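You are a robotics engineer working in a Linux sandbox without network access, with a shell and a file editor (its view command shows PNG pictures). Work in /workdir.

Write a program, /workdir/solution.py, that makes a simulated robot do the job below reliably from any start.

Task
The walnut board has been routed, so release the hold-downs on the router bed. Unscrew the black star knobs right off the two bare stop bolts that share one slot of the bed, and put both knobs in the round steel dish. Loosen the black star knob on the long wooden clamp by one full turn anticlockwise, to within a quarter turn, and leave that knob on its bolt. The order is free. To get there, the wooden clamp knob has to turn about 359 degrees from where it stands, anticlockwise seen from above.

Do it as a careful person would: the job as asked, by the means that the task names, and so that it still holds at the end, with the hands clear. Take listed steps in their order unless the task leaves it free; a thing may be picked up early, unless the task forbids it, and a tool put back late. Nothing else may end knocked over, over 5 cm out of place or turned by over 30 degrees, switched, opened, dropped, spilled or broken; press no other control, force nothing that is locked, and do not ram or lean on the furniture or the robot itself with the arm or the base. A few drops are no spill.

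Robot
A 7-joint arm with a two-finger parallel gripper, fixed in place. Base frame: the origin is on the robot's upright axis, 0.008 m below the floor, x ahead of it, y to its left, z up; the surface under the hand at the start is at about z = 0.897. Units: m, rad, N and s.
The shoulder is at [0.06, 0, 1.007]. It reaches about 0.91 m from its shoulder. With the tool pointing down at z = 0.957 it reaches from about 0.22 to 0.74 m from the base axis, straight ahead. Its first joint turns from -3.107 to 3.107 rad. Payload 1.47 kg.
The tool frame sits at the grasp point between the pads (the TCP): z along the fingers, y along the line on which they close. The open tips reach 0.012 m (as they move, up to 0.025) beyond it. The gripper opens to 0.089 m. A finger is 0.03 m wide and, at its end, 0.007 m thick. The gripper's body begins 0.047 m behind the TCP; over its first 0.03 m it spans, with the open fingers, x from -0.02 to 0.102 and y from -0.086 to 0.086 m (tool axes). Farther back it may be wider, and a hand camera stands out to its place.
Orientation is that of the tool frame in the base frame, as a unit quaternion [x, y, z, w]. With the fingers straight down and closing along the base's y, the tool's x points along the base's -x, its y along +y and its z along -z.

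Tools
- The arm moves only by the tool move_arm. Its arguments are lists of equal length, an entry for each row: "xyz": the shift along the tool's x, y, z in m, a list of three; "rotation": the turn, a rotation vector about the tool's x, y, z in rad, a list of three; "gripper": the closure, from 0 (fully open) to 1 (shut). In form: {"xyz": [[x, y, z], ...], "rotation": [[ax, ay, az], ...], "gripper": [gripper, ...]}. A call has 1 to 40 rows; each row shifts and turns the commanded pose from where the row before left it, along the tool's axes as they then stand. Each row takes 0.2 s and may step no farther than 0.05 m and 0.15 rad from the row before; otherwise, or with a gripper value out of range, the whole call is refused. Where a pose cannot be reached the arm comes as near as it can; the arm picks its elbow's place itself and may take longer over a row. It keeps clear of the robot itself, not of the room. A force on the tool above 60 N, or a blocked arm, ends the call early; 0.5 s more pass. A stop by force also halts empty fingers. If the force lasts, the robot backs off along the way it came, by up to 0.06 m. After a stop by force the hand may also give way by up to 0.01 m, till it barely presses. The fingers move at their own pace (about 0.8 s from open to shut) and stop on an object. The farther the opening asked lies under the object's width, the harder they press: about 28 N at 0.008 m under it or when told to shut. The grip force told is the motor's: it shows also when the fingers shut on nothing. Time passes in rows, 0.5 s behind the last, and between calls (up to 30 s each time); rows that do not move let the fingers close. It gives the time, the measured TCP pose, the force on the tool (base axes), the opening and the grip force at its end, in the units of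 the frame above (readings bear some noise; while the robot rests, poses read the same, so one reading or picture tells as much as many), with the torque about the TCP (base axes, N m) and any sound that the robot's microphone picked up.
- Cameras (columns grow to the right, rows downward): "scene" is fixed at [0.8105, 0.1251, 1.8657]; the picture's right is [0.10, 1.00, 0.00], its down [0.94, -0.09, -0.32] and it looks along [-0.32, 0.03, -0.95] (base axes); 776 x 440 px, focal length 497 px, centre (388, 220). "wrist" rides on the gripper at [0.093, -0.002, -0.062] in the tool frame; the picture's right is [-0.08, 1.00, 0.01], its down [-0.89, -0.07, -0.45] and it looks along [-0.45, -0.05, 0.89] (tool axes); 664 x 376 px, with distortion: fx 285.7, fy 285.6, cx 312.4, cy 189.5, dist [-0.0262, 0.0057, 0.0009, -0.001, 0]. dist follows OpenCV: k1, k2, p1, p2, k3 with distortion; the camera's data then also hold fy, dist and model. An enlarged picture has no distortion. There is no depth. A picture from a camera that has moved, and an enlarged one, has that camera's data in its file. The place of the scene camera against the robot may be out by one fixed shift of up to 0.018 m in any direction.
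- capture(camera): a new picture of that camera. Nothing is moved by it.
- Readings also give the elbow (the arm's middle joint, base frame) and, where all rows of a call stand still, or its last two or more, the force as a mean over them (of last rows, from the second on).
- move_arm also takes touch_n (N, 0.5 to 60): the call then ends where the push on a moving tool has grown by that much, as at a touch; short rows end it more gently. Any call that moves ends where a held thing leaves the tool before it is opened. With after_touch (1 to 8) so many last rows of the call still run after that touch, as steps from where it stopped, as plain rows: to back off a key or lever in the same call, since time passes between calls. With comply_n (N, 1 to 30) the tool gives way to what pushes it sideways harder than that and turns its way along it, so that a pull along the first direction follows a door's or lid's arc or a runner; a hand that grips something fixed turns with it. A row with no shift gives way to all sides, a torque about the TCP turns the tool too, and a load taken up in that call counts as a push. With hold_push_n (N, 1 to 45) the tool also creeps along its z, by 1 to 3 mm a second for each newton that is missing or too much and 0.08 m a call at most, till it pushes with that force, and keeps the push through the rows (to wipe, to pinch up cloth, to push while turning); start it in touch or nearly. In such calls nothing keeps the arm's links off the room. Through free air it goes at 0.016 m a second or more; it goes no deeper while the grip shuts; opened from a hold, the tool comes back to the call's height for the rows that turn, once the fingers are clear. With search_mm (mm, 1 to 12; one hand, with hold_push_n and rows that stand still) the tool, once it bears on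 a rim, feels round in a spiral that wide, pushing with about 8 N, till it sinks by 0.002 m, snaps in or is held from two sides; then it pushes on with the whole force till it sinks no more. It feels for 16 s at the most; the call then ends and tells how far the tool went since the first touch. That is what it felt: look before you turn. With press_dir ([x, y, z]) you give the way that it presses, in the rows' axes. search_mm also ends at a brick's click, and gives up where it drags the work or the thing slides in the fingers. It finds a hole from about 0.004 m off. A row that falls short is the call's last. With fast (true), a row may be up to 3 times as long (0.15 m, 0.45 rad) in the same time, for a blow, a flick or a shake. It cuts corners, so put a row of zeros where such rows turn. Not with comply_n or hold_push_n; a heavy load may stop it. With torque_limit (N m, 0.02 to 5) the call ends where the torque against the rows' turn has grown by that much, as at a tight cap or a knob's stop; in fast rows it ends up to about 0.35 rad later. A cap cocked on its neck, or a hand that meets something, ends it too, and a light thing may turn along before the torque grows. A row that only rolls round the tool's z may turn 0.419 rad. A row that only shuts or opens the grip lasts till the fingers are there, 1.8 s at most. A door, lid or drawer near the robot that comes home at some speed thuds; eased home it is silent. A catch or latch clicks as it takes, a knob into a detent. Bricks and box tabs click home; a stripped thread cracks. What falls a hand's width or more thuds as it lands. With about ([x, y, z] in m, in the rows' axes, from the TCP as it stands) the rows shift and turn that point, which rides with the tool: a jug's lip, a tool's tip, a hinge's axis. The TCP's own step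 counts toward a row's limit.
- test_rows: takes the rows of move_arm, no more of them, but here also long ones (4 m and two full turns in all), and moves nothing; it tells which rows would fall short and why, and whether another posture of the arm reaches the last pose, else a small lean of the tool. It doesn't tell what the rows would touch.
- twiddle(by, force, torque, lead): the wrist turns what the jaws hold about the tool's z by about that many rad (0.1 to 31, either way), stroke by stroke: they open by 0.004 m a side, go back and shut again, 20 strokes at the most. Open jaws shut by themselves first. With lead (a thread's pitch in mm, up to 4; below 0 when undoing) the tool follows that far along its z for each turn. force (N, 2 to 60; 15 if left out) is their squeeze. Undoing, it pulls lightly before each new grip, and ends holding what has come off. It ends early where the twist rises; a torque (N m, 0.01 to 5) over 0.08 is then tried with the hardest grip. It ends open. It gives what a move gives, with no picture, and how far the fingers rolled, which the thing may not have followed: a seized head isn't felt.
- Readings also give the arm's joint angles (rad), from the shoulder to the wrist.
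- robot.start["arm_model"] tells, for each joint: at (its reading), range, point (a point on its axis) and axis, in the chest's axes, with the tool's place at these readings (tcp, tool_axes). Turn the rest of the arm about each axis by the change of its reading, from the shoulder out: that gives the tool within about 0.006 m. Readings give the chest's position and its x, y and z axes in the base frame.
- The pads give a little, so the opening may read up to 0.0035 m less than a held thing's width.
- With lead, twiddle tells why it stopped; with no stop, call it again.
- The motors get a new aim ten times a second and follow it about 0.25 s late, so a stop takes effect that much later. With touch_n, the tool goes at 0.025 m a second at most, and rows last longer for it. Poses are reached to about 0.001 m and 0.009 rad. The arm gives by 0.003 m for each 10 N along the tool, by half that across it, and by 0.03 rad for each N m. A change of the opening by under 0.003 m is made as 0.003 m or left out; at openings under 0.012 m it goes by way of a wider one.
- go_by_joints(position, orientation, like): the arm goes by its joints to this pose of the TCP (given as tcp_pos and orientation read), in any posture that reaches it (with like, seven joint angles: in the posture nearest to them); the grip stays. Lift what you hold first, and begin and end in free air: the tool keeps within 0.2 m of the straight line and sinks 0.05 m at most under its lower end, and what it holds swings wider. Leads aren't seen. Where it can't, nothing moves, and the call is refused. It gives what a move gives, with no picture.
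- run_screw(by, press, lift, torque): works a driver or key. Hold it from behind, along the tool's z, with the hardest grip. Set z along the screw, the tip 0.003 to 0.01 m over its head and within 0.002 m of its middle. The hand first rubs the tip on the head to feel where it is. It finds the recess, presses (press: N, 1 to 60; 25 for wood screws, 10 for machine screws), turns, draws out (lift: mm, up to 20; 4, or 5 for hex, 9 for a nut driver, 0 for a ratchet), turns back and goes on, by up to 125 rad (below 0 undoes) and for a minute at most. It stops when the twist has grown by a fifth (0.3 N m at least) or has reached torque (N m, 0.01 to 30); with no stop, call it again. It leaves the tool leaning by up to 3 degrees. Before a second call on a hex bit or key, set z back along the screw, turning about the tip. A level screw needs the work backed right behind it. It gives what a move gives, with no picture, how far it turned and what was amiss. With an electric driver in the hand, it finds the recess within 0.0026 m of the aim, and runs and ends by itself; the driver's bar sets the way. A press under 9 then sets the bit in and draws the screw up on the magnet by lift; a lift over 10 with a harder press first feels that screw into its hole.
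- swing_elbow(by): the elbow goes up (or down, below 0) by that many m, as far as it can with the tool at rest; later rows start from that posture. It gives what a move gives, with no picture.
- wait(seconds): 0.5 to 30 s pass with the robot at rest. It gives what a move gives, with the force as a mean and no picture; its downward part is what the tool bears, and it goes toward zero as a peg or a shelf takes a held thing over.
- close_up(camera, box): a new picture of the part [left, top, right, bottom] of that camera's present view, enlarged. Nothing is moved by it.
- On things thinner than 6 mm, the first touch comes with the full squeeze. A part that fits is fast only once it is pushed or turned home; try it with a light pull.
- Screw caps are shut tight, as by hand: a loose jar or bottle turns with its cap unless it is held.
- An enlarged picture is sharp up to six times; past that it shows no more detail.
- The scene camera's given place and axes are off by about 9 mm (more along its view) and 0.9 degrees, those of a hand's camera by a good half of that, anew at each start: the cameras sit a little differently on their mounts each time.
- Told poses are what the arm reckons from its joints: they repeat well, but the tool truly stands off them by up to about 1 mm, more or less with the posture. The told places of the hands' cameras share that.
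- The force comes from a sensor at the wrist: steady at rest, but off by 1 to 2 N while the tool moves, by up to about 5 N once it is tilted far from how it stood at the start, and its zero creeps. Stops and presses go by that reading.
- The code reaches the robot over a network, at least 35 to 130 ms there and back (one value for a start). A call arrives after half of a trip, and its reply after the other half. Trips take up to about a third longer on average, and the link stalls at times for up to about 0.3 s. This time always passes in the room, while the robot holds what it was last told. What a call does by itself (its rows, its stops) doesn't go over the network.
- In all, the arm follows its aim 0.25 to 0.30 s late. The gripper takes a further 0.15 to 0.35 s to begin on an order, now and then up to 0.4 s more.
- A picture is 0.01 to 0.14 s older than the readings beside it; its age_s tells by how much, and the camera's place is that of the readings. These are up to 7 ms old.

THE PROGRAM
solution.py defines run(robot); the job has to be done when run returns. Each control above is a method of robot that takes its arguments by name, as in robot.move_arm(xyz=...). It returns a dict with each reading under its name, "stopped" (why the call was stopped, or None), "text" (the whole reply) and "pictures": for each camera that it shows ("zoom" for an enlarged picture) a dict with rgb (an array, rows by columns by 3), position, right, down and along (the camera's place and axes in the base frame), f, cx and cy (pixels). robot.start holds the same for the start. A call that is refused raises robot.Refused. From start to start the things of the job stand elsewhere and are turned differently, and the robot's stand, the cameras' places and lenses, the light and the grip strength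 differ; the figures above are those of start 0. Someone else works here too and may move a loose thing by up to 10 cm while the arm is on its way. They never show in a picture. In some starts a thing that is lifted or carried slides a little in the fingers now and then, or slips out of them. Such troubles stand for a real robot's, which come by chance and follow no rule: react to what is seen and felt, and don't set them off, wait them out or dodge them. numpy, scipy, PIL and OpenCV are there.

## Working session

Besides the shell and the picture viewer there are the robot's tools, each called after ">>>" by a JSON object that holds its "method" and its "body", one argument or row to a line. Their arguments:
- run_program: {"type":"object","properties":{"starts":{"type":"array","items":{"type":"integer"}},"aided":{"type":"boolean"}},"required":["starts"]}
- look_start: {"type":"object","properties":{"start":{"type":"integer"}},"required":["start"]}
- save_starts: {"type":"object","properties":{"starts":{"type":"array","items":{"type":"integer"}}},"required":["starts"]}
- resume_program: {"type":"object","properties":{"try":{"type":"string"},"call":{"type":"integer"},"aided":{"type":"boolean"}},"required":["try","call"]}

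Start 0 reads:
time_s: 0.0
tcp_pos: [0.2577, 0.4327, 1.147]
orientation: [0.0, 1.0, 0.0, 0.0]
wrist_force: [0.0, 0.0, 0.0]
torque: [0.0, 0.0, 0.0]
width: 0.0887
finger_force: 0.0
joint angles: [1.126, 0.031, 0.017, 1.487, 0.0, 1.623, -1.998]
elbow: [0.0861, 0.0559, 1.2979]
chest position: [-0.0, -0.0001, 1.0069]
chest axes: [[1.0, 0.0, 0.0], [0.0, 1.0, 0.0], [0.0, 0.0, 1.0]]
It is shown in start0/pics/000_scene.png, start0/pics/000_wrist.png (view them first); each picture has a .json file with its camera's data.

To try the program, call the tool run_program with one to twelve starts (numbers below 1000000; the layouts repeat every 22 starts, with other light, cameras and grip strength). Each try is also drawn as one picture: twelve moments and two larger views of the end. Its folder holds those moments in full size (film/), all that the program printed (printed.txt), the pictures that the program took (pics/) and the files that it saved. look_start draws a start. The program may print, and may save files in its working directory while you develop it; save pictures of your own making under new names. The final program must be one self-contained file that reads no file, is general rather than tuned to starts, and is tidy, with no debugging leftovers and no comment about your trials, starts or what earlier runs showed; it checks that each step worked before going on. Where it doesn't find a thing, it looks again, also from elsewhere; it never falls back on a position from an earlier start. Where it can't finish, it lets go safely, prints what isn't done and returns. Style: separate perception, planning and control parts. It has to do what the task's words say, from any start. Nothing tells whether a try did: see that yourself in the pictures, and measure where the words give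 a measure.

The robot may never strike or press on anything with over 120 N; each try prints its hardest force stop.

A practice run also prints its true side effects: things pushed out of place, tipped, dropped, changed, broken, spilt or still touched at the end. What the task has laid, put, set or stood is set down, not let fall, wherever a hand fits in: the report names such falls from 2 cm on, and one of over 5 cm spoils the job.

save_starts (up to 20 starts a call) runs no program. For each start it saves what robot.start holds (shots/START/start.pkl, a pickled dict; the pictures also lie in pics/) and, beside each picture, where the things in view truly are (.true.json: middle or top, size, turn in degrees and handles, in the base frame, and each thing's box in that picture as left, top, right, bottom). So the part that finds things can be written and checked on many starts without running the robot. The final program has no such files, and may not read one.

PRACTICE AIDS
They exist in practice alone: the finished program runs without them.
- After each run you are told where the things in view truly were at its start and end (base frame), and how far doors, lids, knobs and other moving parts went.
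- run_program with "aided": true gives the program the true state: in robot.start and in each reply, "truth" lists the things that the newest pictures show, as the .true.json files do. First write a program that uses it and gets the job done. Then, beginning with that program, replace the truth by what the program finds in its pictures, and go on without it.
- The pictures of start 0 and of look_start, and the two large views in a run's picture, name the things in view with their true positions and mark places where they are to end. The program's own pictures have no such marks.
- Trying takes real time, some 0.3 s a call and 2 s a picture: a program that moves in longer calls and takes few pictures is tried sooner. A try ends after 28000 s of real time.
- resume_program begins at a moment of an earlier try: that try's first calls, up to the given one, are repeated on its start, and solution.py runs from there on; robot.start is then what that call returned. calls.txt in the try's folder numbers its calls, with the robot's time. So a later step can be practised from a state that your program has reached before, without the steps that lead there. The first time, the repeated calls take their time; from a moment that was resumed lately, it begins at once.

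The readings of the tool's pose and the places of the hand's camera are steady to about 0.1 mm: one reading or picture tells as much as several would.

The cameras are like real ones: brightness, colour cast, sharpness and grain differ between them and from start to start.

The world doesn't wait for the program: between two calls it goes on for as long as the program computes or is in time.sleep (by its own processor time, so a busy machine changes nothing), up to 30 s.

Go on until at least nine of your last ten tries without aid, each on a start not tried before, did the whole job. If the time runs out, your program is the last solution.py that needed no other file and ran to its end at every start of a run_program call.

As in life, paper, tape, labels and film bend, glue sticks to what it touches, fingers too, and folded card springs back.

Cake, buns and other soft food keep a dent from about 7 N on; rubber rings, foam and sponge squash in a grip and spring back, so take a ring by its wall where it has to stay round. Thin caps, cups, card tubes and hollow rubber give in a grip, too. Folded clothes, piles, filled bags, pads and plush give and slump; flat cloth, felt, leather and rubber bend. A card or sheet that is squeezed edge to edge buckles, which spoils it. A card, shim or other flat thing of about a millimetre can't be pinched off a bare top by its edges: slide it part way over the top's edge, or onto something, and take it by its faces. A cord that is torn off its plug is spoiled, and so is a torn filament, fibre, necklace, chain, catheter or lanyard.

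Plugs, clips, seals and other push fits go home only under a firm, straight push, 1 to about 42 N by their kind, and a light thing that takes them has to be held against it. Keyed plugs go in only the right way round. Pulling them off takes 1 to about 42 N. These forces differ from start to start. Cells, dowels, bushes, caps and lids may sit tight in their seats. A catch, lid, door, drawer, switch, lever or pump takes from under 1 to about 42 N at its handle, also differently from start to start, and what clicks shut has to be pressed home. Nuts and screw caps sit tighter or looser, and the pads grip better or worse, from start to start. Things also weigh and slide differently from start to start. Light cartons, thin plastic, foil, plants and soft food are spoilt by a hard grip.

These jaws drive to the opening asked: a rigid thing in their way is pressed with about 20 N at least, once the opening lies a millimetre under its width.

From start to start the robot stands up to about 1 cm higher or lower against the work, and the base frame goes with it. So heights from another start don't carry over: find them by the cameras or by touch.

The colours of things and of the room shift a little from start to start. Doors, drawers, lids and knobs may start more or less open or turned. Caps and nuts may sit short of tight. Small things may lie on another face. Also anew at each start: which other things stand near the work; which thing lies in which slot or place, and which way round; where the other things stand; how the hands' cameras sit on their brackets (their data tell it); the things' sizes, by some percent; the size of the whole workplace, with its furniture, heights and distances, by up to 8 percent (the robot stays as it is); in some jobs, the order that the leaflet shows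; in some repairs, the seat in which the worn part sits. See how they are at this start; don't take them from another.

```bash
cd /workdir; ls -laR . | head -50; cat start0/pics/*.json; nproc; python3 -c "import cv2, scipy, numpy; print(cv2.__version__, scipy.__version__, numpy.__version__)"
```

```text
.:
total 16
drwxr-xr-x  4 agent agent 4096 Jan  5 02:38 .
drwxr-xr-x 22 root  root  4096 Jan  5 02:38 ..
drwxr-xr-x  2 agent agent 4096 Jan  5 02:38 pics
drwxr-xr-x  3 agent agent 4096 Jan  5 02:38 start0

./pics:
total 8
drwxr-xr-x 2 agent agent 4096 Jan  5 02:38 .
drwxr-xr-x 4 agent agent 4096 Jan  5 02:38 ..

./start0:
total 12
drwxr-xr-x 3 agent agent 4096 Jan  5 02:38 .
drwxr-xr-x 4 agent agent 4096 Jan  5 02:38 ..
drwxr-xr-x 2 agent agent 4096 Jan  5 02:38 pics

./start0/pics:
total 860
drwxr-xr-x 2 agent agent   4096 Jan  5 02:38 .
drwxr-xr-x 3 agent agent   4096 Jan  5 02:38 ..
-rw-r--r-- 1 agent agent    196 Jan  1  1970 000_scene.json
-rw-r--r-- 1 agent agent 531383 Jan  1  1970 000_scene.png
-rw-r--r-- 1 agent agent    276 Jan  1  1970 000_wrist.json
-rw-r--r-- 1 agent agent 328166 Jan  1  1970 000_wrist.png
{"position": [0.8105, 0.1251, 1.8657], "right": [0.0964, 0.9953, 0.0], "down": [0.9425, -0.0912, -0.3214], "along": [-0.3199, 0.031, -0.9469], "f": 496.7, "cx": 388.0, "cy": 220.0, "age_s": 0.112}{"position": [0.165, 0.4314, 1.2085], "right": [0.0818, 0.9966, -0.0119], "down": [0.8897, -0.0676, 0.4514], "along": [0.449, -0.0475, -0.8923], "f": 285.7, "cx": 312.4, "cy": 189.5, "fy": 285.6, "dist": [-0.0262, 0.0057, 0.0009, -0.001, 0], "model": "radial", "age_s": 0.128}2
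4.12.0 1.16.1 2.3.5
```

View /workdir/start0/pics/000_scene.png

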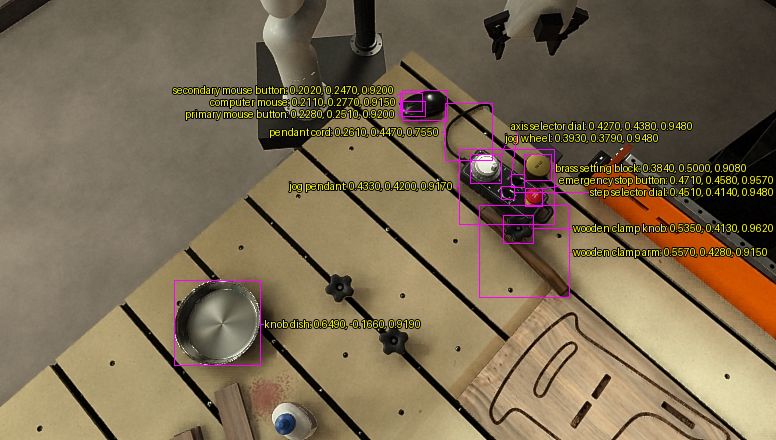

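View /workdir/start0/pics/000_wrist.png

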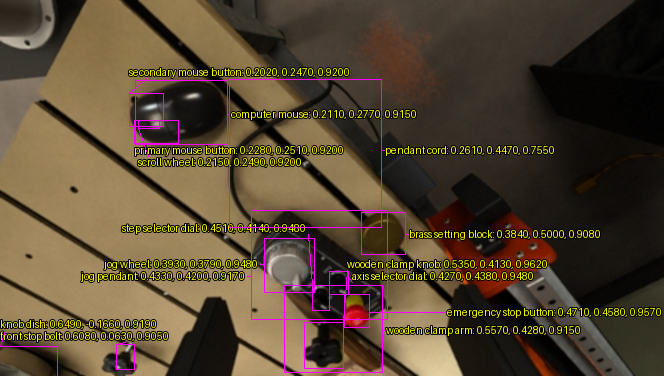

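>>> {"method": "save_starts", "body": {
  "starts": [0,1,2,3,4,5,6,7,8,9,10,11,12,13,14,15,16,17,18,19]
}}

```text
shots/0: start.pkl, pics/000_scene.true.json, pics/000_wrist.true.json
shots/1: start.pkl, pics/000_scene.true.json, pics/000_wrist.true.json
shots/2: start.pkl, pics/000_scene.true.json, pics/000_wrist.true.json
shots/3: start.pkl, pics/000_scene.true.json, pics/000_wrist.true.json
shots/4: start.pkl, pics/000_scene.true.json, pics/000_wrist.true.json
shots/5: start.pkl, pics/000_scene.true.json, pics/000_wrist.true.json
shots/6: start.pkl, pics/000_scene.true.json, pics/000_wrist.true.json
shots/7: start.pkl, pics/000_scene.true.json, pics/000_wrist.true.json
shots/8: start.pkl, pics/000_scene.true.json, pics/000_wrist.true.json
shots/9: start.pkl, pics/000_scene.true.json, pics/000_wrist.true.json
shots/10: start.pkl, pics/000_scene.true.json, pics/000_wrist.true.json
shots/11: start.pkl, pics/000_scene.true.json, pics/000_wrist.true.json
shots/12: start.pkl, pics/000_scene.true.json, pics/000_wrist.true.json
shots/13: start.pkl, pics/000_scene.true.json, pics/000_wrist.true.json
shots/14: start.pkl, pics/000_scene.true.json, pics/000_wrist.true.json
shots/15: start.pkl, pics/000_scene.true.json, pics/000_wrist.true.json
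shots/16: start.pkl, pics/000_scene.true.json, pics/000_wrist.true.json
shots/17: start.pkl, pics/000_scene.true.json, pics/000_wrist.true.json
shots/18: start.pkl, pics/000_scene.true.json, pics/000_wrist.true.json
shots/19: start.pkl, pics/000_scene.true.json, pics/000_wrist.true.json
```

```bash
cd /workdir; ls shots/0 shots/0/pics; cat shots/0/pics/000_scene.true.json; echo; cat shots/0/pics/000_wrist.true.json; python3 -c "
import pickle
s=pickle.load(open('shots/0/start.pkl','rb'))
for k,v in s.items():
    if k=='pictures':
        for c,p in v.items(): print(c,{a:(b if a!='rgb' else b.shape) for a,b in p.items()})
    else: print(k,v)
"
```

```text
shots/0:
pics
start.pkl

shots/0/pics:
000_scene.json
000_scene.png
000_scene.true.json
000_wrist.json
000_wrist.png
000_wrist.true.json
{"time_s": 0.0, "things": [{"name": "front stop bolt", "centre": [0.608, 0.063, 0.905], "handles": [[0.608, 0.063, 0.916]], "moves": "slides", "axis": [0.77, 0.64, 0.0], "now": -0.4656, "shut_open": [-0.474, 0.99]}, {"name": "knob dish", "centre": [0.649, -0.166, 0.919], "size": [0.157, 0.153, 0.043], "yaw": 180.0, "tilt": 0, "foot_top_z": [0.897, 0.94], "box": [174, 280, 260, 365]}, {"name": "wooden clamp knob", "centre": [0.535, 0.413, 0.962], "handles": [[0.535, 0.413, 0.968]], "moves": "turns", "axis": [0.0, 0.0, 1.0], "pivot": [0.535, 0.413, 0.927], "now": -127.2, "shut_open": [-180.0, 1800.0], "box": [503, 215, 533, 243]}, {"name": "jog wheel", "centre": [0.393, 0.379, 0.948], "handles": [[0.403, 0.39, 0.97]], "moves": "turns", "axis": [0.0, 0.0, -1.0], "pivot": [0.392, 0.379, 0.937], "now": 0.0, "shut_open": [0.0, 360.0], "box": [470, 154, 501, 183]}, {"name": "axis selector dial", "centre": [0.427, 0.438, 0.948], "handles": [[0.427, 0.438, 0.953]], "moves": "turns", "axis":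 [0.0, 0.0, -1.0], "pivot": [0.427, 0.438, 0.937], "now": -15.0, "shut_open": [-45.0, 45.0], "box": [511, 174, 524, 187]}, {"name": "step selector dial", "centre": [0.451, 0.414, 0.948], "handles": [[0.451, 0.414, 0.953]], "moves": "turns", "axis": [0.0, 0.0, -1.0], "pivot": [0.451, 0.414, 0.937], "now": 0.0, "shut_open": [-35.0, 35.0], "box": [501, 186, 514, 199]}, {"name": "brass setting block", "centre": [0.384, 0.5, 0.908], "size": [0.054, 0.054, 0.021], "yaw": -50.0, "tilt": 0, "foot_top_z": [0.897, 0.918], "box": [524, 154, 551, 180]}, {"name": "computer mouse", "centre": [0.211, 0.277, 0.915], "size": [0.104, 0.06, 0.036], "yaw": -81.0, "tilt": 0, "foot_top_z": [0.897, 0.933], "box": [402, 90, 447, 120]}, {"name": "jog pendant", "centre": [0.433, 0.42, 0.917], "size": [0.074, 0.222, 0.039], "yaw": -45.0, "tilt": 0, "foot_top_z": [0.897, 0.937], "box": [459, 149, 554, 224]}, {"name": "emergency stop button", "centre": [0.471, 0.458, 0.957], "handles": [[0.471, 0.458, 0.966]], "moves": "slides", "axis": [0.0, 0.0, -1.0], "now": 0.0, "shut_open": [0.0, 0.005], "box": [525, 188, 542, 206]}, {"name": "primary mouse button", "centre": [0.228, 0.251, 0.92], "handles": [[0.228, 0.251, 0.924]], "moves": "slides", "axis": [0.0, 0.0, -1.0], "now": -0.0, "shut_open": [0.0, 0.002], "box": [401, 101, 425, 116]}, {"name": "scroll wheel", "centre": [0.215, 0.249, 0.92], "handles": [[0.215, 0.249, 0.928]], "moves": "turns", "axis": [-0.99, -0.16, 0.0], "pivot": [0.215, 0.249, 0.92], "now": 0.0, "shut_open": [0.0, 360.0]}, {"name": "secondary mouse button", "centre": [0.202, 0.247, 0.92], "handles": [[0.202, 0.247, 0.924]], "moves": "slides", "axis": [0.0, 0.0, -1.0], "now": -0.0, "shut_open": [0.0, 0.002], "box": [400, 93, 422, 111]}, {"name": "wooden clamp arm", "centre": [0.557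, 0.428, 0.915], "handles": [[0.595, 0.453, 0.92]], "moves": "turns", "axis": [0.0, 0.0, 1.0], "pivot": [0.535, 0.413, 0.897], "now": 0.0, "shut_open": [0.0, 80.0], "box": [479, 205, 569, 297]}, {"name": "pendant cord", "centre": [0.261, 0.447, 0.755], "corners": [[0.332, 0.539, 0.746], [0.206, 0.446, 0.805], [0.264, 0.327, 0.902], [0.354, 0.341, 0.914]], "top_z": 0.914, "box": [445, 103, 492, 160]}]}
{"time_s": 0.0, "things": [{"name": "front stop bolt", "centre": [0.608, 0.063, 0.905], "handles": [[0.608, 0.063, 0.916]], "moves": "slides", "axis": [0.77, 0.64, 0.0], "now": -0.4656, "shut_open": [-0.474, 0.99], "box": [116, 344, 134, 369]}, {"name": "knob dish", "centre": [0.649, -0.166, 0.919], "size": [0.157, 0.153, 0.043], "yaw": 180.0, "tilt": 0, "foot_top_z": [0.897, 0.94], "box": [-46, 346, 57, 394]}, {"name": "wooden clamp knob", "centre": [0.535, 0.413, 0.962], "handles": [[0.535, 0.413, 0.968]], "moves": "turns", "axis": [0.0, 0.0, 1.0], "pivot": [0.535, 0.413, 0.927], "now": -127.2, "shut_open": [-180.0, 1800.0], "box": [304, 322, 343, 368]}, {"name": "jog wheel", "centre": [0.393, 0.379, 0.948], "handles": [[0.403, 0.39, 0.97]], "moves": "turns", "axis": [0.0, 0.0, -1.0], "pivot": [0.392, 0.379, 0.937], "now": 0.0, "shut_open": [0.0, 360.0], "box": [264, 238, 314, 292]}, {"name": "axis selector dial", "centre": [0.427, 0.438, 0.948], "handles": [[0.427, 0.438, 0.953]], "moves": "turns", "axis": [0.0, 0.0, -1.0], "pivot": [0.427, 0.438, 0.937], "now": -15.0, "shut_open": [-45.0, 45.0], "box": [329, 271, 348, 294]}, {"name": "step selector dial", "centre": [0.451, 0.414, 0.948], "handles": [[0.451, 0.414, 0.953]], "moves": "turns", "axis": [0.0, 0.0, -1.0], "pivot": [0.451, 0.414, 0.937], "now": 0.0, "shut_open": [-35.0, 35.0], "box": [312, 285, 329, 310]}, {"name":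 "brass setting block", "centre": [0.384, 0.5, 0.908], "size": [0.054, 0.054, 0.021], "yaw": -50.0, "tilt": 0, "foot_top_z": [0.897, 0.918], "box": [361, 212, 405, 254]}, {"name": "computer mouse", "centre": [0.211, 0.277, 0.915], "size": [0.104, 0.06, 0.036], "yaw": -81.0, "tilt": 0, "foot_top_z": [0.897, 0.933], "box": [135, 80, 227, 144]}, {"name": "jog pendant", "centre": [0.433, 0.42, 0.917], "size": [0.074, 0.222, 0.039], "yaw": -45.0, "tilt": 0, "foot_top_z": [0.897, 0.937], "box": [251, 210, 387, 319]}, {"name": "emergency stop button", "centre": [0.471, 0.458, 0.957], "handles": [[0.471, 0.458, 0.966]], "moves": "slides", "axis": [0.0, 0.0, -1.0], "now": 0.0, "shut_open": [0.0, 0.005], "box": [344, 294, 369, 327]}, {"name": "primary mouse button", "centre": [0.228, 0.251, 0.92], "handles": [[0.228, 0.251, 0.924]], "moves": "slides", "axis": [0.0, 0.0, -1.0], "now": -0.0, "shut_open": [0.0, 0.002], "box": [134, 120, 178, 143]}, {"name": "scroll wheel", "centre": [0.215, 0.249, 0.92], "handles": [[0.215, 0.249, 0.928]], "moves": "turns", "axis": [-0.99, -0.16, 0.0], "pivot": [0.215, 0.249, 0.92], "now": 0.0, "shut_open": [0.0, 360.0], "box": [138, 120, 159, 128]}, {"name": "secondary mouse button", "centre": [0.202, 0.247, 0.92], "handles": [[0.202, 0.247, 0.924]], "moves": "slides", "axis": [0.0, 0.0, -1.0], "now": -0.0, "shut_open": [0.0, 0.002], "box": [129, 93, 163, 126]}, {"name": "wooden clamp arm", "centre": [0.557, 0.428, 0.915], "handles": [[0.595, 0.453, 0.92]], "moves": "turns", "axis": [0.0, 0.0, 1.0], "pivot": [0.535, 0.413, 0.897], "now": 0.0, "shut_open": [0.0, 80.0], "box": [284, 285, 382, 372]}, {"name": "pendant cord", "centre": [0.261, 0.447, 0.755], "corners": [[0.332, 0.539, 0.746], [0.206, 0.446, 0.805], [0.264, 0.327, 0.902], [0.354, 0.341,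 0.914]], "top_z": 0.914, "box": [229, 79, 381, 227]}]}stopped None
text time_s: 0.0
tcp_pos: [0.2577, 0.4327, 1.147]
orientation: [0.0, 1.0, 0.0, 0.0]
wrist_force: [0.0, 0.0, 0.0]
torque: [0.0, 0.0, 0.0]
width: 0.0887
finger_force: 0.0
joint angles: [1.126, 0.031, 0.017, 1.487, 0.0, 1.623, -1.998]
elbow: [0.0861, 0.0559, 1.2979]
chest position: [-0.0, -0.0001, 1.0069]
chest axes: [[1.0, 0.0, 0.0], [0.0, 1.0, 0.0], [0.0, 0.0, 1.0]]
time_s 0.0
tcp_pos [0.2577, 0.4327, 1.147]
orientation [0.0, 1.0, 0.0, 0.0]
wrist_force [0.0, 0.0, 0.0]
torque [0.0, 0.0, 0.0]
width 0.0887
finger_force 0.0
joint angles [1.126, 0.031, 0.017, 1.487, 0.0, 1.623, -1.998]
elbow [0.0861, 0.0559, 1.2979]
chest position [-0.0, -0.0001, 1.0069]
chest axes [[1.0, 0.0, 0.0], [0.0, 1.0, 0.0], [0.0, 0.0, 1.0]]
scene {'position': array([0.8105, 0.1251, 1.8657]), 'right': array([0.0964, 0.9953, 0.    ]), 'down': array([ 0.9425, -0.0912, -0.3214]), 'along': array([-0.3199,  0.031 , -0.9469]), 'f': 496.7, 'cx': 388.0, 'cy': 220.0, 'age_s': 0.112, 'rgb': (440, 776, 3)}
wrist {'position': array([0.165 , 0.4314, 1.2085]), 'right': array([ 0.0818,  0.9966, -0.0119]), 'down': array([ 0.8897, -0.0676,  0.4514]), 'along': array([ 0.449 , -0.0475, -0.8923]), 'f': 285.7, 'cx': 312.4, 'cy': 189.5, 'fy': 285.6, 'dist': array([-0.0262,  0.0057,  0.0009, -0.001 ,  0.    ]), 'model': 'radial', 'age_s': 0.128, 'rgb': (376, 664, 3)}
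arm_model {'at': [1.12591, 0.03176, 0.01676, 1.48632, -0.00052, 1.62333, -1.99823], 'range': [[-3.05433, 3.05433], [-2.02458, 2.05949], [-3.05433, 3.05433], [-0.05236, 3.15905], [-3.05433, 3.05433], [-1.65806, 3.10669], [-3.05433, 3.05433]], 'point': [[0.06, 0.0, 0.0], [0.06, 0.0, 0.0], [0.064, 0.0084, 0.2929], [0.0858, 0.0561, 0.2912], [0.2261, 0.3636, 0.3867], [0.2261, 0.3636, 0.3867], [0.2577, 0.4327, 0.2897]], 'axis': [[0.0, 0.0, 1.0], [-0.9027, 0.4303, 0.0], [0.0137, 0.0287, 0.9995], [-0.9098, 0.4151, 0.0005], [0.4145, 0.9085, 0.0528], [-0.9098, 0.4151, 0.0001], [0.0, 0.0003, -1.0]], 'slides': [False, False, False, False, False, False, False], 'tcp': [0.2577, 0.4328, 0.1399], 'tool_axes': [[-1.0, 0.0007, 0.0], [0.0007, 1.0, 0.0003], [0.0, 0.0003, -1.0]]}
```

```bash
cd /workdir; mkdir -p dev; cat > dev/mont.py <<'E'
import cv2,sys,numpy as np
def mont(ims,cols,out):
    h=max(i.shape[0] for i in ims); w=max(i.shape[1] for i in ims)
    rows=(len(ims)+cols-1)//cols
    M=np.zeros((rows*h,cols*w,3),np.uint8)
    for k,i in enumerate(ims):
        if i.ndim==2: i=cv2.cvtColor(i,cv2.COLOR_GRAY2BGR)
        M[k//cols*h:k//cols*h+i.shape[0],k%cols*w:k%cols*w+i.shape[1]]=i
    cv2.imwrite(out,M)
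if __name__=='__main__':
    mont([cv2.imread(f) for f in sys.argv[3:]],int(sys.argv[2]),sys.argv[1])
E
python3 dev/mont.py dev/m1.png 2 shots/{0,1,2,3,4,5}/pics/000_scene.png
python3 dev/mont.py dev/m2.png 2 shots/{6,7,8,9,10,11}/pics/000_scene.png
python3 dev/mont.py dev/m3.png 2 shots/{12,13,14,15,16,17,18,19}/pics/000_scene.png
```

```text
(no output)
```

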